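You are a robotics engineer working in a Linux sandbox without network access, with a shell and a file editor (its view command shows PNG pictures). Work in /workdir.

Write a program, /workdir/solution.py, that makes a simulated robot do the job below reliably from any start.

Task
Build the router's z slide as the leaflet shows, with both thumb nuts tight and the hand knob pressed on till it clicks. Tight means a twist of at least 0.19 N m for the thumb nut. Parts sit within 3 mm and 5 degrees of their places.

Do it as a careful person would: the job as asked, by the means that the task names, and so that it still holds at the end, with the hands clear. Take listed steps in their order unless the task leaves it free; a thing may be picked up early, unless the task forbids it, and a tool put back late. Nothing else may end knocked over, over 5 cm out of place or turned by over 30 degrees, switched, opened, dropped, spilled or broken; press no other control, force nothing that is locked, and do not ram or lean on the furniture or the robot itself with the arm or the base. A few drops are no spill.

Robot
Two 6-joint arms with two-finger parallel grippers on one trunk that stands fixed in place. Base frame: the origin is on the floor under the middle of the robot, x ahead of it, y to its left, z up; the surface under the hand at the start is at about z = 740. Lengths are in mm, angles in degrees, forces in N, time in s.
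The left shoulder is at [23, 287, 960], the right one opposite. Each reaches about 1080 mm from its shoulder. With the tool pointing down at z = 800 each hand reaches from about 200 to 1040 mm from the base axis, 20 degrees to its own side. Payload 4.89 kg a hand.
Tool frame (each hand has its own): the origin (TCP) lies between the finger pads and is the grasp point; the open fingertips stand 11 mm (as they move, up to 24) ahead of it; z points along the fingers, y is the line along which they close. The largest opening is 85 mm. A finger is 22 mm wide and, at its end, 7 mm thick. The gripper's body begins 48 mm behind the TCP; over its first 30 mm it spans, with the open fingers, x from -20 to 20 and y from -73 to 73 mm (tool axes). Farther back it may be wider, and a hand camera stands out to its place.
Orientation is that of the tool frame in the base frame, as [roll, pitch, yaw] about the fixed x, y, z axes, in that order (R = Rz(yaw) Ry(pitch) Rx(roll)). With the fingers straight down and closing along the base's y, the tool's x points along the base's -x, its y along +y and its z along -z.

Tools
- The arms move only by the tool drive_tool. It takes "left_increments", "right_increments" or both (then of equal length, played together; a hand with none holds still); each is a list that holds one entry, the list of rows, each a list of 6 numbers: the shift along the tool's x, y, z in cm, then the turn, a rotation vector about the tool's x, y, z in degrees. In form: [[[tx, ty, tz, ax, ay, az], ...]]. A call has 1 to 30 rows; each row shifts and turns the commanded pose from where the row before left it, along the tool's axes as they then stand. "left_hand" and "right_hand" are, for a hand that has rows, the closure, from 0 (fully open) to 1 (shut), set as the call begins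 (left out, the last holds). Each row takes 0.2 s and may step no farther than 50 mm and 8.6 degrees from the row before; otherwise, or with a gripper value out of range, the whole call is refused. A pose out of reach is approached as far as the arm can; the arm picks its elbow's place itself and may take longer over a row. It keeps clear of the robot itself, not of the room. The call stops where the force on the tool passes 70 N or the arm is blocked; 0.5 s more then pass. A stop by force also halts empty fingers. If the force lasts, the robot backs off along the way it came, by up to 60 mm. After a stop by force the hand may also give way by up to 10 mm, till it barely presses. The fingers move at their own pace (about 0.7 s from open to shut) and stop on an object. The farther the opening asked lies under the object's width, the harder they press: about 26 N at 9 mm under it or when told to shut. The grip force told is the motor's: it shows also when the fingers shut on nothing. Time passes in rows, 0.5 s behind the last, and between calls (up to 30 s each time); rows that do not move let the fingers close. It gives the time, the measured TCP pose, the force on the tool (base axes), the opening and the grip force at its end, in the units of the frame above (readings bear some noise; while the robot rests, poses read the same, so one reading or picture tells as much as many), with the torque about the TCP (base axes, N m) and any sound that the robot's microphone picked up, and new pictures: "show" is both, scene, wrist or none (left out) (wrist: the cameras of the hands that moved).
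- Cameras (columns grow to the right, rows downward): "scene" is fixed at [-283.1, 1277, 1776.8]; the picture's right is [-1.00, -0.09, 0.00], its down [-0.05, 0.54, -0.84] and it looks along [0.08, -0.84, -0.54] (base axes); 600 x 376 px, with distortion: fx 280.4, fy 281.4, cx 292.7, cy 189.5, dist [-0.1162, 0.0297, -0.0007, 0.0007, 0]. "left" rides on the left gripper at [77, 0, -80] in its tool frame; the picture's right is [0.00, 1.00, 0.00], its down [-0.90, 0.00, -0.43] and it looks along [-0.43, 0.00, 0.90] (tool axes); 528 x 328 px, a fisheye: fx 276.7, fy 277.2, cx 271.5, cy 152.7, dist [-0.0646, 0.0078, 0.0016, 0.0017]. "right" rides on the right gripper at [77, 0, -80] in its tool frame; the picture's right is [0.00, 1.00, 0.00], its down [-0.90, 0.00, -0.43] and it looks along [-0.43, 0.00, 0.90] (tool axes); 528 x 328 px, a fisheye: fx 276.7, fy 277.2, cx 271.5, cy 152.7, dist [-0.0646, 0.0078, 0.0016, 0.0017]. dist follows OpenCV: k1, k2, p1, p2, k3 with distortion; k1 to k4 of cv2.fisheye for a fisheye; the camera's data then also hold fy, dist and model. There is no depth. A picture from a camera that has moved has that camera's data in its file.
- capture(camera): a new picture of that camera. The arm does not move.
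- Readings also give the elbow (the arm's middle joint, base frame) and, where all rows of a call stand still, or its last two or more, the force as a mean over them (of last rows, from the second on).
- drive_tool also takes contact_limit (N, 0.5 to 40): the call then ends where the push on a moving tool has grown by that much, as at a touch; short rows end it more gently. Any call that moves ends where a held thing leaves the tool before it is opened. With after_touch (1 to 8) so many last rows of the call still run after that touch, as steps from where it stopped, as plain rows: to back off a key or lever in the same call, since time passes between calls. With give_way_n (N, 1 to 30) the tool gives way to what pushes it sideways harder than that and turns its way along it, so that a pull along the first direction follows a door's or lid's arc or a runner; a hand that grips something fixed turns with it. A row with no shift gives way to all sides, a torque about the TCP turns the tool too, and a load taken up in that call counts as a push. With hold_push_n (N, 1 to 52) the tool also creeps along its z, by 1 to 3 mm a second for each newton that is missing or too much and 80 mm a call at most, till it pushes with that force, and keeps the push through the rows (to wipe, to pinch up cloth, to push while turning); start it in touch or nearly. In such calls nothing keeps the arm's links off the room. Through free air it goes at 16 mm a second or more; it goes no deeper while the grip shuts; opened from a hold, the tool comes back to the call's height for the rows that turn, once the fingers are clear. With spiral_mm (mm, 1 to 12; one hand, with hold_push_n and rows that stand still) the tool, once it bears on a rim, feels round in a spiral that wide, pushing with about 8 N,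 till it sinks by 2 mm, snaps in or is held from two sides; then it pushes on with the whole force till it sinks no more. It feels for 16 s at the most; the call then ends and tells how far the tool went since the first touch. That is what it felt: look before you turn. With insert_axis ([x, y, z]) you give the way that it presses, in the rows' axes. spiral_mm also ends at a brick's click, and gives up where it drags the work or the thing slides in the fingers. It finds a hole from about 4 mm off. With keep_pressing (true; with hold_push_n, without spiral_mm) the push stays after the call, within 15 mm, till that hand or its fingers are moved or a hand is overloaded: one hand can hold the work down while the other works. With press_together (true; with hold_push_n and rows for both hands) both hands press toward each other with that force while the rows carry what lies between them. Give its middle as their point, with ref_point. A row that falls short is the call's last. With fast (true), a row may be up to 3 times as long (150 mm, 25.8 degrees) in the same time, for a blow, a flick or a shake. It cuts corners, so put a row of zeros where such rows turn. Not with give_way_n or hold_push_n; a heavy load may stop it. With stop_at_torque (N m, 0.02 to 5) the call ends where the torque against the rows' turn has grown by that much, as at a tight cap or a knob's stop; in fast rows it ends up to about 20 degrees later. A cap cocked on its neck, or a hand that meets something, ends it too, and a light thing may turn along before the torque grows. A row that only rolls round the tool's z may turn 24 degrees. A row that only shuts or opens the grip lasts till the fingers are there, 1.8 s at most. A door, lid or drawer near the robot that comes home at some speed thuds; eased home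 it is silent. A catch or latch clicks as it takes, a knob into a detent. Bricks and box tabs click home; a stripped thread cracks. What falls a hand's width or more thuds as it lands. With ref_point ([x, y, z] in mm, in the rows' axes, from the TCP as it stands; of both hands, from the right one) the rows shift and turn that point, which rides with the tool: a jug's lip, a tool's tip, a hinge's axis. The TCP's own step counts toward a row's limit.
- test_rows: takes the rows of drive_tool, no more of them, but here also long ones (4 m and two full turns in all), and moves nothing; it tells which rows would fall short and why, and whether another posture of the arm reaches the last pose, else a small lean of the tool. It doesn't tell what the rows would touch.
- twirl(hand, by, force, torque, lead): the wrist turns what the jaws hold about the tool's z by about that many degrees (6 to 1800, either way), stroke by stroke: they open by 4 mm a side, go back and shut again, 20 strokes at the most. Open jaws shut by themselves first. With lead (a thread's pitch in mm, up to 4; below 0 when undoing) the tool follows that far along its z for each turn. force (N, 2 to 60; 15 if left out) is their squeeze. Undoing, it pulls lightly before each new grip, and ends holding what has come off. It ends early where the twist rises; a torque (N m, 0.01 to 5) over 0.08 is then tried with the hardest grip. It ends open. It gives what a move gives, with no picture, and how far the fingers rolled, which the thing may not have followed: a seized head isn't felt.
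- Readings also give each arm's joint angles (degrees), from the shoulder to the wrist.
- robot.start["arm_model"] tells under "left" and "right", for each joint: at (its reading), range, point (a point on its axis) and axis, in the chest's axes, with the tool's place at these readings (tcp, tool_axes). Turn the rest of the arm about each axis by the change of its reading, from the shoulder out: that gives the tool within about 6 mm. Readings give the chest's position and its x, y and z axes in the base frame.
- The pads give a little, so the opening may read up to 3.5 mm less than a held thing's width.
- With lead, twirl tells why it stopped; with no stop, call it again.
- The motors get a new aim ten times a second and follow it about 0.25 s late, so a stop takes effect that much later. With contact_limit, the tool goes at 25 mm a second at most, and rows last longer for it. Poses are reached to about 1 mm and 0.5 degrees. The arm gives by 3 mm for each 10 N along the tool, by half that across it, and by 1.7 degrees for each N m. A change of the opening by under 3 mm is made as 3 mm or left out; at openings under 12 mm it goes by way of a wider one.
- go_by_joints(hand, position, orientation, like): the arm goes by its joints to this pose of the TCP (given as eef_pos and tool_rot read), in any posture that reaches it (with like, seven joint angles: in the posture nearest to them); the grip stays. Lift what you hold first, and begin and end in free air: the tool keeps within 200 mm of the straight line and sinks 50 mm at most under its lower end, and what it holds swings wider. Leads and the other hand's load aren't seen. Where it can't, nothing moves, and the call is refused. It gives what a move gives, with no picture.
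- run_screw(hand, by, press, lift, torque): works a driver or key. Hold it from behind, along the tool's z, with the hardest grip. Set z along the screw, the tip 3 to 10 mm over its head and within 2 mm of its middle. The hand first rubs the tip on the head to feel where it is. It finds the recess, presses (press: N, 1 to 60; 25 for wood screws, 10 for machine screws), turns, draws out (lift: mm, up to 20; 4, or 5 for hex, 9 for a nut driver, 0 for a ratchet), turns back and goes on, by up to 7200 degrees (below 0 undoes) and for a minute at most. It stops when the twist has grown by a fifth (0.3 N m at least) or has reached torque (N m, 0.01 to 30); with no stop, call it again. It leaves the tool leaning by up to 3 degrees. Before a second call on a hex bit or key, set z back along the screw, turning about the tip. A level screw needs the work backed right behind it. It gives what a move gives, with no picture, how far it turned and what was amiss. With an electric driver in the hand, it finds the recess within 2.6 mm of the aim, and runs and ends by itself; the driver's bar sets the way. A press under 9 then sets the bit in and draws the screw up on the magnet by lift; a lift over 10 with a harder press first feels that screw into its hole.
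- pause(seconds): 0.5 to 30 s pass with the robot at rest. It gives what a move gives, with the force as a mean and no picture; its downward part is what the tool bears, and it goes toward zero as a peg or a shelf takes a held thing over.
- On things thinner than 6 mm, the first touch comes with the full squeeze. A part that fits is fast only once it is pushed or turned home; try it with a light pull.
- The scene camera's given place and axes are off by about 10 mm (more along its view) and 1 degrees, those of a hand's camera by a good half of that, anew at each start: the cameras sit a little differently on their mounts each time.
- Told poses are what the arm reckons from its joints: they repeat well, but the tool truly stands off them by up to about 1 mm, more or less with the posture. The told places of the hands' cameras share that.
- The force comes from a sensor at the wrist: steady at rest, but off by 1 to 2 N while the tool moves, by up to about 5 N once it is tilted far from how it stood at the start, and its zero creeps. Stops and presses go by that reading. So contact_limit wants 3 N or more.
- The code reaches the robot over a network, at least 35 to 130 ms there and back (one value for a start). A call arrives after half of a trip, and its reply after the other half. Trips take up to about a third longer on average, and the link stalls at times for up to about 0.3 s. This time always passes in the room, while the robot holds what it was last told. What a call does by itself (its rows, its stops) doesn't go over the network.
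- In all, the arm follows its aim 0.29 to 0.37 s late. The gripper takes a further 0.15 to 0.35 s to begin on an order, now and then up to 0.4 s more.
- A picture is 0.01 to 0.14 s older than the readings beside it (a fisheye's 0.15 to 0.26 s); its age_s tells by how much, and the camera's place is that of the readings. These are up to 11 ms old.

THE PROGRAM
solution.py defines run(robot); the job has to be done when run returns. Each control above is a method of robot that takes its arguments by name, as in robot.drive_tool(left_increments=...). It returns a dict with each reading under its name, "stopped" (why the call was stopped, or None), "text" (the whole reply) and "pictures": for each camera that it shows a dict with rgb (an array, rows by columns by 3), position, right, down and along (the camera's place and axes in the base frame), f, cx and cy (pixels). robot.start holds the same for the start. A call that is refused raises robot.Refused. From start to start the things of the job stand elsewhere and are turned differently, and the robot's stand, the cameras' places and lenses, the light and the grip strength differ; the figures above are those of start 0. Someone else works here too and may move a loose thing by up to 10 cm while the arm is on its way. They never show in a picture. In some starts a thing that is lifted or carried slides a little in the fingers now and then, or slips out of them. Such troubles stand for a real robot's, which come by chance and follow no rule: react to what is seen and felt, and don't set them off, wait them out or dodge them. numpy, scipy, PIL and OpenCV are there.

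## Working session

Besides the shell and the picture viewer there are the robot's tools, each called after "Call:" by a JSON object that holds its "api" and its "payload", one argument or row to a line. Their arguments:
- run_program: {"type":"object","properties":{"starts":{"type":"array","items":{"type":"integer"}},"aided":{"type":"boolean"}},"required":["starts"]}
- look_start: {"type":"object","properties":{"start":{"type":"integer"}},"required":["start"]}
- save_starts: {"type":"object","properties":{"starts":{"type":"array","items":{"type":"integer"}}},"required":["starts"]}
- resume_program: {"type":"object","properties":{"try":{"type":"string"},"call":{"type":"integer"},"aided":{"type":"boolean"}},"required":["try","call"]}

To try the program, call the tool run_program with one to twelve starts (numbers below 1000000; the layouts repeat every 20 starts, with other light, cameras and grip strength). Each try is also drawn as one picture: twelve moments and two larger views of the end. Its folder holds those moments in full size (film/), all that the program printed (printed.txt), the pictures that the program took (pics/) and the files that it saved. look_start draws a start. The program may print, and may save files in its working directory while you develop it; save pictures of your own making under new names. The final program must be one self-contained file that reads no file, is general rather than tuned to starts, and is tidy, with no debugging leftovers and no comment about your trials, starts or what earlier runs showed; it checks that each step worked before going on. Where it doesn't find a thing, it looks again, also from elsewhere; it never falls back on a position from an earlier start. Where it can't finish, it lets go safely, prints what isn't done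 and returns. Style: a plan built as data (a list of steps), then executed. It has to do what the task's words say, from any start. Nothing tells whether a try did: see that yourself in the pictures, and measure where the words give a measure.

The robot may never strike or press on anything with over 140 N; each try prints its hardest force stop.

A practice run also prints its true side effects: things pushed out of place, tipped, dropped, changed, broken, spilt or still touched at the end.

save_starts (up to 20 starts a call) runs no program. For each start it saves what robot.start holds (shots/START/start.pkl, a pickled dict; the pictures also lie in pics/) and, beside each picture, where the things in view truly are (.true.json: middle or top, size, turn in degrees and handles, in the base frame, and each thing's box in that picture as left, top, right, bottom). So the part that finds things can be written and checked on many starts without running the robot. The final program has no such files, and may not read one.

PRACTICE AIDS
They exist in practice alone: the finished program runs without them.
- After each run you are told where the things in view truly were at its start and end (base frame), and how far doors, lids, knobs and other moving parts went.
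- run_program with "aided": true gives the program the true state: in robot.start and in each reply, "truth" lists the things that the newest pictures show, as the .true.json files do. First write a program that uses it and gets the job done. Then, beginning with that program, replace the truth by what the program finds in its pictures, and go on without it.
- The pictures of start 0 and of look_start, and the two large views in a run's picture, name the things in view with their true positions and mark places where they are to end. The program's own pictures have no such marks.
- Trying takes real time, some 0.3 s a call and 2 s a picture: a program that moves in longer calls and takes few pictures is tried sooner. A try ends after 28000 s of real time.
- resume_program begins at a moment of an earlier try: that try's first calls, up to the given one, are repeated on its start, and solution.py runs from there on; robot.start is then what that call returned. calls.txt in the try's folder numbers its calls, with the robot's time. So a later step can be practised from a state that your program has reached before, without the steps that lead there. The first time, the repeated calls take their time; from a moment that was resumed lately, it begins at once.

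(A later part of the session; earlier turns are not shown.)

Call:
{"api": "run_program", "payload": {
  "starts": [140,141,142,143,144,145,146,147,148,149]
}}

```text
start 140: the program ran to its end; ended at 1686 s after 605 calls; force stops 0; side effects: none; picture: runs/040_start140/film.png
truly, at the start (base frame, mm): ball bearing middle [783.0, -206.0, 755.0], turned -83.0 degrees; guide rod middle [845.0, 270.0, 809.0], turned -90.0 degrees; flanged bush middle [991.0, -247.0, 757.0], turned -39.0 degrees; ball bearing middle [827.0, -178.0, 752.0], turned -86.0 degrees; guide rod middle [845.0, 160.0, 809.0], turned -90.0 degrees; rubber buffer middle [792.0, -262.0, 753.0], turned 91.0 degrees; flanged bush middle [691.0, -72.0, 757.0], turned 165.0 degrees; carriage middle [716.0, 241.0, 754.0], turned 9.0 degrees; lead screw middle [845.0, 215.0, 816.0], turned -90.0 degrees; top bridge middle [653.0, 48.0, 747.0], turned 11.0 degrees; spacer middle [685.0, -126.0, 745.0], turned -65.0 degrees; thumb nut middle [660.0, -209.0, 748.0], turned -152.0 degrees; thumb nut middle [627.0, -21.0, 748.0], turned 125.0 degrees; hand knob middle [870.0, -14.0, 750.0], turned -6.0 degrees
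truly, at the end (base frame, mm): ball bearing middle [795.0, 0.0, 878.0], turned -84.0 degrees; flanged bush middle [795.0, 34.0, 803.0], turned 36.0 degrees; flanged bush middle [795.0, -34.0, 803.0], turned -120.0 degrees; carriage middle [795.0, 0.0, 798.0], turned 90.0 degrees; lead screw middle [795.0, 0.0, 837.0], turned -100.0 degrees; top bridge middle [795.0, 0.0, 873.0], turned 90.0 degrees; spacer middle [795.0, 0.0, 887.0], turned 2.0 degrees; thumb nut middle [795.0, 62.0, 887.0], turned -116.0 degrees; thumb nut middle [795.0, -62.0, 887.0], turned 165.0 degrees; hand knob middle [795.0, 0.0, 902.0], turned -64.0 degrees; flat box right lid wing middle [668.0, 664.0, 741.0], turned to 0.0 degrees (shut 90.0, open 0.0)
truly, parts that move: flat box right lid wing turns from 90 (shut) to 0 (open) degrees: 0 at the start, 0 to 0 on the way, 0 at the end; flat box lid flap turns from 90 (shut) to 0 (open) degrees: 0 at the start, 0 to 0 on the way, 0 at the end
lead screw: stopped in row 4 (left hand): the held thing left the tool
The z slide is built.

start 141: the program ran to its end; ended at 1956 s after 710 calls; force stops 0; side effects: none; picture: runs/040_start141/film.png
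truly, at the start (base frame, mm): ball bearing middle [589.0, -178.0, 752.0], turned -77.0 degrees; guide rod middle [645.0, 270.0, 809.0], turned -90.0 degrees; rubber buffer middle [442.0, -275.0, 745.0], turned -133.0 degrees; flanged bush middle [673.0, -57.0, 757.0], turned 175.0 degrees; ball bearing middle [640.0, -160.0, 760.0], turned -90.0 degrees; guide rod middle [645.0, 160.0, 809.0], turned -90.0 degrees; rubber buffer middle [498.0, -13.0, 745.0], turned -92.0 degrees; flanged bush middle [407.0, -333.0, 757.0], turned -105.0 degrees; carriage middle [549.0, 251.0, 754.0], turned 166.0 degrees; lead screw middle [645.0, 215.0, 816.0], turned -90.0 degrees; top bridge middle [474.0, 140.0, 747.0], turned -160.0 degrees; spacer middle [387.0, -17.0, 745.0], turned -16.0 degrees; thumb nut middle [565.0, -109.0, 748.0], turned -131.0 degrees; thumb nut middle [535.0, -267.0, 748.0], turned 133.0 degrees; hand knob middle [349.0, 43.0, 750.0], turned 117.0 degrees; slide leaflet middle [859.0, -8.0, 873.0], turned -80.0 degrees
truly, at the end (base frame, mm): ball bearing middle [596.0, 0.0, 878.0], turned -74.0 degrees; guide rod middle [595.0, 34.0, 817.0], turned -158.0 degrees; flanged bush middle [595.0, -34.0, 803.0], turned -141.0 degrees; guide rod middle [595.0, -34.0, 817.0], turned -23.0 degrees; rubber buffer middle [595.0, -34.0, 779.0], turned -151.0 degrees; flanged bush middle [595.0, 34.0, 803.0], turned -30.0 degrees; carriage middle [595.0, 0.0, 798.0], turned 90.0 degrees; lead screw middle [595.0, 0.0, 837.0], turned -90.0 degrees; top bridge middle [596.0, 0.0, 873.0], turned -90.0 degrees; spacer middle [595.0, 0.0, 887.0], turned 52.0 degrees; thumb nut middle [595.0, -62.0, 887.0], turned -10.0 degrees; thumb nut middle [595.0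, 62.0, 887.0], turned 166.0 degrees; hand knob middle [595.0, 0.0, 902.0], turned 50.0 degrees; flat box lid flap middle [570.0, 570.0, 741.0], turned to 0.0 degrees (shut 90.0, open 0.0); flat box right lid wing middle [468.0, 664.0, 741.0], turned to 0.0 degrees (shut 90.0, open 0.0); flat box lid middle [570.0, 667.0, 741.0], turned to 0.0 degrees (shut 90.0, open 0.0)
truly, parts that move: flat box lid flap turns from 90 (shut) to 0 (open) degrees: 0 at the start, 0 to 0 on the way, 0 at the end; flat box right lid wing turns from 90 (shut) to 0 (open) degrees: 0 at the start, 0 to 0 on the way, 0 at the end; flat box lid turns from 90 (shut) to 0 (open) degrees: 0 at the start, 0 to 0 on the way, 0 at the end; flat box left lid wing turns from 90 (shut) to 0 (open) degrees: 0 at the start, 0 to 0 on the way, 0 at the end; flat box right back ear turns from 90 (shut) to 0 (open) degrees: 0 at the start, 0 to 0 on the way, 0 at the end; flat box back wall turns from 90 (shut) to 0 (open) degrees: -0 at the start, -0 to -0 on the way, -0 at the end
first buffer: stopped in row 14 (right hand): the held thing left the tool
second buffer: stopped in row 17 (right hand): the held thing left the tool
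The z slide is built.

start 142: the program ran to its end; ended at 1755 s after 607 calls; force stops 0; side effects: none; picture: runs/040_start142/film.png
truly, at the start (base frame, mm): ball bearing middle [692.0, -210.0, 754.0], turned -80.0 degrees; guide rod middle [745.0, 270.0, 809.0], turned -90.0 degrees; rubber buffer middle [900.0, -281.0, 745.0], turned 44.0 degrees; flanged bush middle [785.0, -322.0, 757.0], turned -3.0 degrees; ball bearing middle [720.0, -155.0, 752.0], turned -91.0 degrees; guide rod middle [745.0, 160.0, 809.0], turned -90.0 degrees; rubber buffer middle [755.0, -73.0, 745.0], turned -89.0 degrees; flanged bush middle [781.0, -19.0, 757.0], turned -153.0 degrees; carriage middle [520.0, -30.0, 754.0], turned 169.0 degrees; lead screw middle [745.0, 215.0, 816.0], turned -90.0 degrees; top bridge middle [824.0, 124.0, 747.0], turned 89.0 degrees; spacer middle [614.0, -86.0, 745.0], turned -109.0 degrees; thumb nut middle [655.0, 112.0, 748.0], turned -126.0 degrees; thumb nut middle [820.0, -159.0, 748.0], turned 164.0 degrees; hand knob middle [528.0, -316.0, 750.0], turned 72.0 degrees
truly, at the end (base frame, mm): ball bearing middle [695.0, 0.0, 878.0], turned -39.0 degrees; guide rod middle [695.0, 34.0, 817.0], turned -158.0 degrees; flanged bush middle [695.0, 34.0, 803.0], turned 86.0 degrees; guide rod middle [695.0, -34.0, 817.0], turned -157.0 degrees; flanged bush middle [695.0, -34.0, 803.0], turned 168.0 degrees; carriage middle [695.0, 0.0, 798.0], turned 90.0 degrees; lead screw middle [695.0, 0.0, 837.0], turned -90.0 degrees; top bridge middle [695.0, -1.0, 873.0], turned 90.0 degrees; spacer middle [695.0, 0.0, 887.0], turned -87.0 degrees; thumb nut middle [695.0, -62.0, 887.0], turned -161.0 degrees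; thumb nut middle [695.0, 62.0, 887.0], turned -161.0 degrees; hand knob middle [695.0, 0.0, 902.0], turned 140.0 degrees; flat box lid flap middle [670.0, 570.0, 741.0], turned to 0.0 degrees (shut 90.0, open 0.0); flat box lid middle [670.0, 667.0, 741.0], turned to 0.0 degrees (shut 90.0, open 0.0)
truly, parts that move: flat box right lid wing turns from 90 (shut) to 0 (open) degrees: 0 at the start, 0 to 0 on the way, 0 at the end; flat box lid flap turns from 90 (shut) to 0 (open) degrees: 0 at the start, 0 to 0 on the way, 0 at the end; flat box lid turns from 90 (shut) to 0 (open) degrees: 0 at the start, 0 to 0 on the way, 0 at the end; flat box right back ear turns from 90 (shut) to 0 (open) degrees: 0 at the start, 0 to 0 on the way, 0 at the end
top bridge: the bridge is no longer where it was
The z slide is built.

start 143: the program ran to its end; ended at 1751 s after 588 calls; force stops 0; side effects: none; picture: runs/040_start143/film.png
truly, at the start (base frame, mm): ball bearing middle [785.0, -126.0, 755.0], turned -83.0 degrees; guide rod middle [845.0, 320.0, 809.0], turned -90.0 degrees; rubber buffer middle [597.0, 136.0, 745.0], turned -100.0 degrees; flanged bush middle [687.0, 1.0, 757.0], turned 56.0 degrees; ball bearing middle [838.0, -125.0, 756.0], turned -84.0 degrees; guide rod middle [845.0, 210.0, 809.0], turned -90.0 degrees; rubber buffer middle [653.0, 100.0, 745.0], turned -6.0 degrees; flanged bush middle [880.0, -19.0, 757.0], turned -150.0 degrees; carriage middle [708.0, 195.0, 754.0], turned -80.0 degrees; lead screw middle [845.0, 265.0, 816.0], turned -90.0 degrees; top bridge middle [610.0, 306.0, 747.0], turned -109.0 degrees; spacer middle [646.0, 48.0, 745.0], turned -137.0 degrees; thumb nut middle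 [794.0, -280.0, 748.0], turned -52.0 degrees; thumb nut middle [664.0, -211.0, 748.0], turned -119.0 degrees; hand knob middle [640.0, -142.0, 750.0], turned -5.0 degrees
truly, at the end (base frame, mm): flanged bush middle [795.0, 84.0, 803.0], turned -19.0 degrees; ball bearing middle [795.0, 50.0, 878.0], turned -90.0 degrees; rubber buffer middle [795.0, 15.0, 779.0], turned 84.0 degrees; flanged bush middle [795.0, 16.0, 803.0], turned 117.0 degrees; carriage middle [795.0, 50.0, 798.0], turned -90.0 degrees; lead screw middle [795.0, 50.0, 837.0], turned -90.0 degrees; top bridge middle [795.0, 50.0, 873.0], turned -90.0 degrees; spacer middle [795.0, 50.0, 887.0], turned 156.0 degrees; thumb nut middle [795.0, 112.0, 887.0], turned 130.0 degrees; thumb nut middle [795.0, -12.0, 887.0], turned -78.0 degrees; hand knob middle [795.0, 50.0, 902.0], turned 63.0 degrees; flat box right lid wing middle [668.0, 714.0, 741.0], turned to 0.0 degrees (shut 90.0, open 0.0)
truly, parts that move: flat box right lid wing turns from 90 (shut) to 0 (open) degrees: 0 at the start, 0 to 0 on the way, 0 at the end; flat box lid flap turns from 90 (shut) to 0 (open) degrees: 0 at the start, 0 to 0 on the way, 0 at the end; flat box lid turns from 90 (shut) to 0 (open) degrees: 0 at the start, 0 to 0 on the way, 0 at the end
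The z slide is built.

start 144: the program ran to its end; ended at 1659 s after 583 calls; force stops 0; side effects: none; picture: runs/040_start144/film.png
truly, at the start (base frame, mm): ball bearing middle [631.0, -27.0, 755.0], turned -78.0 degrees; guide rod middle [695.0, 420.0, 809.0], turned -90.0 degrees; rubber buffer middle [446.0, 101.0, 745.0], turned 130.0 degrees; flanged bush middle [544.0, 149.0, 757.0], turned -51.0 degrees; ball bearing middle [674.0, -28.0, 752.0], turned -94.0 degrees; guide rod middle [695.0, 310.0, 809.0], turned -90.0 degrees; rubber buffer middle [614.0, -192.0, 745.0], turned -14.0 degrees; flanged bush middle [444.0, -27.0, 757.0], turned -168.0 degrees; carriage middle [566.0, 273.0, 754.0], turned -129.0 degrees; lead screw middle [695.0, 365.0, 816.0], turned -90.0 degrees; top bridge middle [505.0, 470.0, 747.0], turned -57.0 degrees; spacer middle [449.0, 35.0, 745.0], turned 160.0 degrees; thumb nut middle [472.0, 174.0, 748.0], turned 161.0 degrees; thumb nut middle [496.0, -202.0, 748.0], turned 154.0 degrees; hand knob middle [722.0, 53.0, 750.0], turned 123.0 degrees
truly, at the end (base frame, mm): guide rod middle [645.0, 184.0, 817.0], turned -156.0 degrees; rubber buffer middle [645.0, 116.0, 779.0], turned -142.0 degrees; flanged bush middle [645.0, 116.0, 803.0], turned 42.0 degrees; ball bearing middle [645.0, 150.0, 878.0], turned -86.0 degrees; guide rod middle [645.0, 116.0, 817.0], turned -155.0 degrees; flanged bush middle [645.0, 184.0, 803.0], turned -83.0 degrees; carriage middle [645.0, 150.0, 798.0], turned -90.0 degrees; lead screw middle [645.0, 150.0, 837.0], turned -90.0 degrees; top bridge middle [646.0, 150.0, 873.0], turned -90.0 degrees; spacer middle [645.0, 150.0, 887.0], turned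 95.0 degrees; thumb nut middle [645.0, 88.0, 887.0], turned 62.0 degrees; thumb nut middle [645.0, 212.0, 887.0], turned -171.0 degrees; hand knob middle [645.0, 150.0, 902.0], turned 48.0 degrees; motor terminal middle [620.0, -599.0, 761.0], turned -90.0 degrees; motor terminal middle [620.0, -645.0, 761.0], turned -90.0 degrees; processor module middle [675.0, -615.0, 758.0], turned -90.0 degrees
truly, parts that move: flat box lid flap turns from 90 (shut) to 0 (open) degrees: 0 at the start, 0 to 0 on the way, 0 at the end; flat box right lid wing turns from 90 (shut) to 0 (open) degrees: 0 at the start, 0 to 0 on the way, 0 at the end; flat box lid turns from 90 (shut) to 0 (open) degrees: 0 at the start, 0 to 0 on the way, 0 at the end
The z slide is built.

start 145: the program ran to its end; ended at 2000 s after 894 calls; force stops 0; side effects: none; picture: runs/040_start145/film.png
truly, at the start (base frame, mm): ball bearing middle [730.0, -160.0, 760.0], turned -90.0 degrees; guide rod middle [795.0, 270.0, 809.0], turned -90.0 degrees; flanged bush middle [632.0, -165.0, 750.0], turned -108.0 degrees; ball bearing middle [778.0, -192.0, 752.0], turned -99.0 degrees; guide rod middle [795.0, 160.0, 809.0], turned -90.0 degrees; rubber buffer middle [706.0, -345.0, 745.0], turned 102.0 degrees; flanged bush middle [838.0, -75.0, 757.0], turned -135.0 degrees; carriage middle [597.0, 193.0, 754.0], turned -82.0 degrees; lead screw middle [795.0, 215.0, 816.0], turned -90.0 degrees; top bridge middle [616.0, 22.0, 747.0], turned 179.0 degrees; spacer middle [613.0, -132.0, 745.0], turned 70.0 degrees; thumb nut middle [674.0, 112.0, 748.0], turned 11.0 degrees; thumb nut middle [539.0, -72.0, 748.0], turned -86.0 degrees; hand knob middle [709.0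, 176.0, 750.0], turned -32.0 degrees
truly, at the end (base frame, mm): ball bearing middle [745.0, 0.0, 773.0], turned -19.0 degrees; guide rod middle [745.0, -34.0, 817.0], turned -158.0 degrees; rubber buffer middle [885.0, -75.0, 745.0], turned 5.0 degrees; flanged bush middle [632.0, -165.0, 750.0], turned -108.0 degrees; ball bearing middle [778.0, -192.0, 752.0], turned -99.0 degrees; guide rod middle [939.0, 51.0, 745.0], turned -173.0 degrees; rubber buffer middle [706.0, -345.0, 745.0], turned 102.0 degrees; flanged bush middle [838.0, -75.0, 757.0], turned -135.0 degrees; carriage middle [597.0, 193.0, 754.0], turned -82.0 degrees; lead screw middle [795.0, 215.0, 816.0], turned -90.0 degrees; top bridge middle [616.0, 22.0, 747.0], turned 179.0 degrees; spacer middle [613.0, -132.0, 745.0], turned 70.0 degrees; thumb nut middle [674.0, 112.0, 748.0], turned 11.0 degrees; thumb nut middle [539.0, -72.0, 748.0], turned -86.0 degrees; hand knob middle [709.0, 176.0, 750.0], turned -32.0 degrees; flat box right lid wing middle [618.0, 664.0, 741.0], turned to 0.0 degrees (shut 90.0, open 0.0)
truly, parts that move: flat box right lid wing turns from 90 (shut) to 0 (open) degrees: 0 at the start, 0 to 0 on the way, 0 at the end; flat box lid flap turns from 90 (shut) to 0 (open) degrees: 0 at the start, 0 to 0 on the way, 0 at the end
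first guide rod: stopped in row 9 (left hand): the held thing left the tool
second guide rod: no rod was found that a hand can take
second guide rod: no rod was found that a hand can take
second guide rod: no rod was found that a hand can take
Stopped: too many tries. Not done: second guide rod, first buffer, second buffer, carriage, first bush, second bush, lead screw, top bridge, upper bearing, first thumb nut, second thumb nut, spacer, hand knob.

start 146: the program ran to its end; ended at 1819 s after 619 calls; force stops 0; side effects: none; picture: runs/040_start146/film.png
truly, at the start (base frame, mm): ball bearing middle [593.0, -106.0, 752.0], turned -85.0 degrees; guide rod middle [645.0, 370.0, 809.0], turned -90.0 degrees; rubber buffer middle [481.0, 185.0, 745.0], turned 121.0 degrees; flanged bush middle [485.0, -190.0, 757.0], turned -150.0 degrees; ball bearing middle [640.0, -60.0, 760.0], turned -90.0 degrees; guide rod middle [645.0, 260.0, 809.0], turned -90.0 degrees; rubber buffer middle [705.0, 191.0, 745.0], turned -148.0 degrees; flanged bush middle [442.0, -13.0, 757.0], turned -132.0 degrees; carriage middle [691.0, 85.0, 754.0], turned -139.0 degrees; lead screw middle [645.0, 315.0, 816.0], turned -90.0 degrees; top bridge middle [556.0, 447.0, 747.0], turned 166.0 degrees; spacer middle [697.0, -46.0, 745.0], turned 37.0 degrees; thumb nut middle [481.0, -242.0, 748.0], turned -167.0 degrees; thumb nut middle [621.0, -236.0, 748.0], turned -32.0 degrees; hand knob middle [442.0, 50.0, 750.0], turned -79.0 degrees; slide leaflet middle [858.0, 195.0, 873.0], turned -92.0 degrees
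truly, at the end (base frame, mm): ball bearing middle [595.0, 100.0, 878.0], turned -32.0 degrees; guide rod middle [595.0, 134.0, 817.0], turned -168.0 degrees; rubber buffer middle [595.0, 65.0, 779.0], turned 29.0 degrees; flanged bush middle [595.0, 66.0, 803.0], turned 121.0 degrees; guide rod middle [595.0, 66.0, 817.0], turned -152.0 degrees; flanged bush middle [595.0, 134.0, 803.0], turned -55.0 degrees; carriage middle [595.0, 100.0, 798.0], turned -89.0 degrees; lead screw middle [595.0, 100.0, 837.0], turned -90.0 degrees; top bridge middle [594.0, 100.0, 873.0], turned 90.0 degrees; spacer middle [595.0, 100.0, 887.0], turned 106.0 degrees; thumb nut middle [595.0, 162.0, 887.0], turned -135.0 degrees; thumb nut middle [595.0, 38.0, 887.0], turned -51.0 degrees; hand knob middle [595.0, 100.0, 902.0], turned -146.0 degrees; motor terminal middle [570.0, -649.0, 761.0], turned -90.0 degrees; motor terminal middle [570.0, -695.0, 761.0], turned -90.0 degrees; flat box lid flap middle [570.0, 670.0, 741.0], turned to 0.0 degrees (shut 90.0, open 0.0)
truly, parts that move: flat box lid flap turns from 90 (shut) to 0 (open) degrees: 0 at the start, 0 to 0 on the way, 0 at the end; flat box right lid wing turns from 90 (shut) to 0 (open) degrees: 0 at the start, 0 to 0 on the way, 0 at the end; flat box left lid wing turns from 90 (shut) to 0 (open) degrees: 0 at the start, 0 to 0 on the way, 0 at the end; flat box lid turns from 90 (shut) to 0 (open) degrees: 0 at the start, 0 to 0 on the way, 0 at the end; flat box back wall turns from 90 (shut) to 0 (open) degrees: -0 at the start, -0 to -0 on the way, -0 at the end
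The z slide is built.

start 147: the program ran to its end; ended at 1709 s after 577 calls; force stops 0; side effects: none; picture: runs/040_start147/film.png
truly, at the start (base frame, mm): ball bearing middle [732.0, -100.0, 752.0], turned -79.0 degrees; guide rod middle [745.0, 370.0, 809.0], turned -90.0 degrees; rubber buffer middle [476.0, -37.0, 745.0], turned -12.0 degrees; flanged bush middle [823.0, 16.0, 757.0], turned 179.0 degrees; ball bearing middle [688.0, -111.0, 755.0], turned -83.0 degrees; guide rod middle [745.0, 260.0, 809.0], turned -90.0 degrees; rubber buffer middle [594.0, -241.0, 745.0], turned 141.0 degrees; flanged bush middle [760.0, 43.0, 757.0], turned -35.0 degrees; carriage middle [843.0, 376.0, 754.0], turned -37.0 degrees; lead screw middle [745.0, 315.0, 816.0], turned -90.0 degrees; top bridge middle [560.0, 30.0, 747.0], turned 107.0 degrees; spacer middle [781.0, -16.0, 745.0], turned 168.0 degrees; thumb nut middle [645.0, 224.0, 748.0], turned -173.0 degrees; thumb nut middle [524.0, -175.0, 748.0], turned 19.0 degrees; hand knob middle [519.0, -95.0, 750.0], turned -128.0 degrees
truly, at the end (base frame, mm): guide rod middle [695.0, 134.0, 817.0], turned -157.0 degrees; rubber buffer middle [695.0, 66.0, 779.0], turned -108.0 degrees; flanged bush middle [695.0, 134.0, 803.0], turned 97.0 degrees; ball bearing middle [695.0, 100.0, 878.0], turned -49.0 degrees; guide rod middle [695.0, 66.0, 817.0], turned -22.0 degrees; flanged bush middle [695.0, 66.0, 803.0], turned -77.0 degrees; carriage middle [695.0, 100.0, 798.0], turned -90.0 degrees; lead screw middle [695.0, 100.0, 837.0], turned -90.0 degrees; top bridge middle [695.0, 100.0, 873.0], turned 90.0 degrees; spacer middle [695.0, 100.0, 887.0], turned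 -155.0 degrees; thumb nut middle [695.0, 38.0, 887.0], turned 154.0 degrees; thumb nut middle [695.0, 162.0, 887.0], turned 53.0 degrees; hand knob middle [695.0, 100.0, 902.0], turned -60.0 degrees; motor terminal middle [670.0, -649.0, 761.0], turned -90.0 degrees; motor terminal middle [670.0, -695.0, 761.0], turned -90.0 degrees; flat box lid flap middle [670.0, 670.0, 741.0], turned to 0.0 degrees (shut 90.0, open 0.0)
truly, parts that move: flat box lid flap turns from 90 (shut) to 0 (open) degrees: 0 at the start, 0 to 0 on the way, 0 at the end; flat box right lid wing turns from 90 (shut) to 0 (open) degrees: 0 at the start, 0 to 0 on the way, 0 at the end
The z slide is built.

start 148: the program ran to its end; ended at 2094 s after 743 calls; force stops 0; side effects: none; picture: runs/040_start148/film.png
truly, at the start (base frame, mm): ball bearing middle [741.0, -196.0, 752.0], turned -86.0 degrees; guide rod middle [795.0, 270.0, 809.0], turned -90.0 degrees; rubber buffer middle [562.0, -242.0, 745.0], turned 68.0 degrees; flanged bush middle [605.0, -241.0, 757.0], turned 103.0 degrees; ball bearing middle [790.0, -160.0, 760.0], turned -90.0 degrees; guide rod middle [795.0, 160.0, 809.0], turned -90.0 degrees; rubber buffer middle [623.0, -175.0, 745.0], turned 159.0 degrees; flanged bush middle [891.0, -143.0, 757.0], turned -93.0 degrees; carriage middle [622.0, 89.0, 754.0], turned 0.0 degrees; lead screw middle [795.0, 215.0, 816.0], turned -90.0 degrees; top bridge middle [658.0, 222.0, 747.0], turned 156.0 degrees; spacer middle [632.0, -136.0, 745.0], turned 34.0 degrees; thumb nut middle [816.0, 12.0, 748.0], turned 158.0 degrees; thumb nut middle [545.0, 22.0, 748.0], turned 87.0 degrees; hand knob middle [653.0, -43.0, 750.0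], turned -7.0 degrees
truly, at the end (base frame, mm): ball bearing middle [745.0, 0.0, 878.0], turned -90.0 degrees; guide rod middle [745.0, 34.0, 817.0], turned -156.0 degrees; flanged bush middle [745.0, 34.0, 804.0], turned -10.0 degrees; guide rod middle [745.0, -34.0, 817.0], turned -169.0 degrees; rubber buffer middle [745.0, -34.0, 779.0], turned 101.0 degrees; flanged bush middle [745.0, -34.0, 803.0], turned -2.0 degrees; carriage middle [745.0, 1.0, 798.0], turned 90.0 degrees; lead screw middle [745.0, 0.0, 837.0], turned -90.0 degrees; top bridge middle [745.0, 0.0, 873.0], turned 90.0 degrees; spacer middle [745.0, 1.0, 887.0], turned 102.0 degrees; thumb nut middle [745.0, 62.0, 887.0], turned -165.0 degrees; thumb nut middle [745.0, -62.0, 887.0], turned -21.0 degrees; hand knob middle [745.0, 0.0, 902.0], turned 60.0 degrees; flat box right lid wing middle [618.0, 664.0, 741.0], turned to 0.0 degrees (shut 90.0, open 0.0); flat box lid flap middle [720.0, 570.0, 741.0], turned to 0.0 degrees (shut 90.0, open 0.0)
truly, parts that move: flat box right lid wing turns from 90 (shut) to 0 (open) degrees: 0 at the start, 0 to 0 on the way, 0 at the end; flat box lid flap turns from 90 (shut) to 0 (open) degrees: 0 at the start, 0 to 0 on the way, 0 at the end; flat box left lid wing turns from 90 (shut) to 0 (open) degrees: 0 at the start, 0 to 0 on the way, 0 at the end; flat box lid turns from 90 (shut) to 0 (open) degrees: 0 at the start, 0 to 0 on the way, 0 at the end; flat box right back ear turns from 90 (shut) to 0 (open) degrees: 0 at the start, 0 to 0 on the way, 0 at the end
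first buffer: stopped in row 15 (right hand): the held thing left the tool
second buffer: stopped in row 2 (left hand): the held thing left the tool
Putting back: the jaws do not hold the buffer
second bush: stopped in row 10 (left hand): the held thing left the tool
The z slide is built.

start 149: the program ran to its end; ended at 1711 s after 598 calls; force stops 0; side effects: none; picture: runs/040_start149/film.png
truly, at the start (base frame, mm): ball bearing middle [732.0, -76.0, 756.0], turned -86.0 degrees; guide rod middle [795.0, 370.0, 809.0], turned -90.0 degrees; rubber buffer middle [688.0, -163.0, 745.0], turned -130.0 degrees; flanged bush middle [885.0, -220.0, 757.0], turned 54.0 degrees; ball bearing middle [790.0, -60.0, 760.0], turned -90.0 degrees; guide rod middle [795.0, 260.0, 809.0], turned -90.0 degrees; flanged bush middle [614.0, -14.0, 757.0], turned 24.0 degrees; carriage middle [639.0, 461.0, 754.0], turned -170.0 degrees; lead screw middle [795.0, 315.0, 816.0], turned -90.0 degrees; top bridge middle [620.0, 96.0, 747.0], turned -120.0 degrees; spacer middle [569.0, -91.0, 745.0], turned 60.0 degrees; thumb nut middle [808.0, -14.0, 748.0], turned -49.0 degrees; thumb nut middle [712.0, -225.0, 748.0], turned -16.0 degrees; hand knob middle [523.0, 83.0, 750.0], turned 89.0 degrees
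truly, at the end (base frame, mm): ball bearing middle [745.0, 99.0, 878.0], turned -88.0 degrees; guide rod middle [745.0, 134.0, 817.0], turned -157.0 degrees; flanged bush middle [745.0, 133.0, 803.0], turned 125.0 degrees; guide rod middle [745.0, 66.0, 817.0], turned -165.0 degrees; rubber buffer middle [745.0, 65.0, 779.0], turned -36.0 degrees; flanged bush middle [745.0, 65.0, 803.0], turned 99.0 degrees; carriage middle [745.0, 99.0, 798.0], turned -90.0 degrees; lead screw middle [745.0, 99.0, 837.0], turned -90.0 degrees; top bridge middle [745.0, 99.0, 873.0], turned -90.0 degrees; spacer middle [745.0, 99.0, 887.0], turned 128.0 degrees; thumb nut middle [745.0, 38.0, 887.0], turned -82.0 degrees; thumb nut middle [745.0, 162.0, 887.0], turned 155.0 degrees; hand knob middle [745.0, 99.0, 902.0], turned 21.0 degrees; motor terminal middle [720.0, -649.0, 761.0], turned -90.0 degrees
truly, parts that move: flat box lid flap turns from 90 (shut) to 0 (open) degrees: 0 at the start, 0 to 0 on the way, 0 at the end; flat box right lid wing turns from 90 (shut) to 0 (open) degrees: 0 at the start, 0 to 0 on the way, 0 at the end
The z slide is built.
```

```bash
cd /workdir
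ls runs/040_start145 runs/040_start145/pics | head -20; ls runs/040_start145/pics | wc -l; sed -n '88,100p' runs/040_start145/calls.txt | cut -c1-160; grep -h "hand=0.81" runs/03[378]*/log.txt | grep -o "w=[0-9.]* g=[0-9.]*" | sort | tr '\n' ';' | cut -c1-1200
```

```text
runs/040_start145:
calls.txt
film
film.png
pics
printed.txt
solution.py

runs/040_start145/pics:
000_left.json
000_left.png
000_right.json
000_right.png
000_scene.json
000_scene.png
004_left.json
004_left.png
008_right.json
008_right.png
012_left.json
656
88 206.1 s capture
89 212.3 s drive_tool
90 213.6 s drive_tool
91 213.6 s capture
92 214.8 s drive_tool
93 217.4 s drive_tool
94 219.1 s drive_tool
95 220.8 s drive_tool
96 222.9 s drive_tool
97 224.2 s drive_tool
98 225.5 s drive_tool
99 231.6 s drive_tool
100 237.2 s drive_tool
w=14.8 g=18.6;w=14.8 g=19.6;w=16.8 g=0.0;w=17.1 g=5.4;w=17.3 g=6.4;w=17.6 g=4.2;w=17.6 g=4.4;w=17.6 g=4.6;w=17.6 g=4.6;w=17.6 g=4.8;w=17.6 g=5.2;w=17.6 g=5.3;w=17.6 g=5.7;w=17.7 g=4.1;w=17.7 g=4.4;w=17.7 g=4.7;w=17.7 g=4.9;w=17.7 g=5.0;w=17.7 g=5.0;w=17.7 g=5.4;w=17.9 g=3.0;w=17.9 g=3.4;w=17.9 g=4.4;w=17.9 g=4.6;w=17.9 g=5.0;w=18.0 g=3.4;w=18.0 g=3.6;w=18.0 g=3.6;w=18.0 g=3.7;w=18.0 g=4.1;w=18.0 g=4.1;w=18.0 g=4.2;w=18.0 g=4.4;w=18.0 g=4.4;w=18.0 g=4.5;w=18.0 g=4.5;w=18.0 g=4.6;w=18.0 g=4.6;w=18.0 g=4.7;w=18.0 g=4.7;w=18.0 g=4.8;w=18.0 g=4.8;w=18.0 g=5.3;w=18.0 g=5.6;w=18.0 g=5.8;w=18.0 g=5.8;w=18.1 g=3.5;w=18.1 g=3.7;w=18.1 g=3.9;w=18.1 g=4.0;w=18.1 g=5.3;w=18.1 g=5.3;w=18.1 g=5.9;w=18.3 g=2.9;w=18.3 g=4.4;w=18.4 g=2.6;w=18.4 g=3.8;w=18.4 g=4.1;w=18.4 g=4.3;w=18.4 g=4.6;w=18.4 g=4.7;w=18.4 g=6.5;w=18.5 g=3.2;w=18.5 g=4.6;w=18.5 g=4.7;w=18.7 g=0.0;w=18.8 g=3.3;w=26.0 g=1.1;w=26.5 g=0.1;
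```

```bash
cd /workdir; ls; ls runs | tail -15; cmp solution.py old/final_1.py && echo same; ls runs/040_start145 runs/040_start145/pics | head -120; cat runs/040_start145/printed.txt
```

```text
build.sh
dev
ev.sh
kin.sh
mont.py
old
pics
res.sh
runs
sd.sh
shots
sm.sh
solution.py
src
start0
tab.py
v
039_start123
039_start126
039_start130
039_start132
039_start135
040_start140
040_start141
040_start142
040_start143
040_start144
040_start145
040_start146
040_start147
040_start148
040_start149
same
runs/040_start145:
calls.txt
film
film.png
pics
printed.txt
solution.py

runs/040_start145/pics:
000_left.json
000_left.png
000_right.json
000_right.png
000_scene.json
000_scene.png
004_left.json
004_left.png
008_right.json
008_right.png
012_left.json
012_left.png
015_left.json
015_left.png
017_left.json
017_left.png
020_left.json
020_left.png
024_left.json
024_left.png
027_left.json
027_left.png
031_left.json
031_left.png
036_right.json
036_right.png
039_right.json
039_right.png
041_right.json
041_right.png
044_right.json
044_right.png
048_right.json
048_right.png
051_right.json
051_right.png
055_right.json
055_right.png
059_right.json
059_right.png
063_right.json
063_right.png
066_right.json
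066_right.png
070_right.json
070_right.png
083_left.json
083_left.png
084_right.json
084_right.png
099_right.json
099_right.png
106_left.json
106_left.png
108_left.json
108_left.png
110_left.json
110_left.png
114_left.json
114_left.png
126_right.json
126_right.png
128_right.json
128_right.png
131_right.json
131_right.png
133_right.json
133_right.png
136_right.json
136_right.png
138_right.json
138_right.png
140_right.json
140_right.png
144_left.json
144_left.png
146_left.json
146_left.png
148_left.json
148_left.png
150_left.json
150_left.png
153_left.json
153_left.png
156_left.json
156_left.png
159_left.json
159_left.png
164_right.json
164_right.png
168_right.json
168_right.png
172_right.json
172_right.png
177_left.json
177_left.png
179_left.json
179_left.png
181_left.json
181_left.png
185_left.json
185_left.png
195_right.json
195_right.png
196_left.json
196_left.png
210_left.json
210_left.png
213_left.json
213_left.png
215_left.json
first guide rod: stopped in row 9 (left hand): the held thing left the tool
second guide rod: no rod was found that a hand can take
second guide rod: no rod was found that a hand can take
second guide rod: no rod was found that a hand can take
Stopped: too many tries. Not done: second guide rod, first buffer, second buffer, carriage, first bush, second bush, lead screw, top bridge, upper bearing, first thumb nut, second thumb nut, spacer, hand knob.
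```

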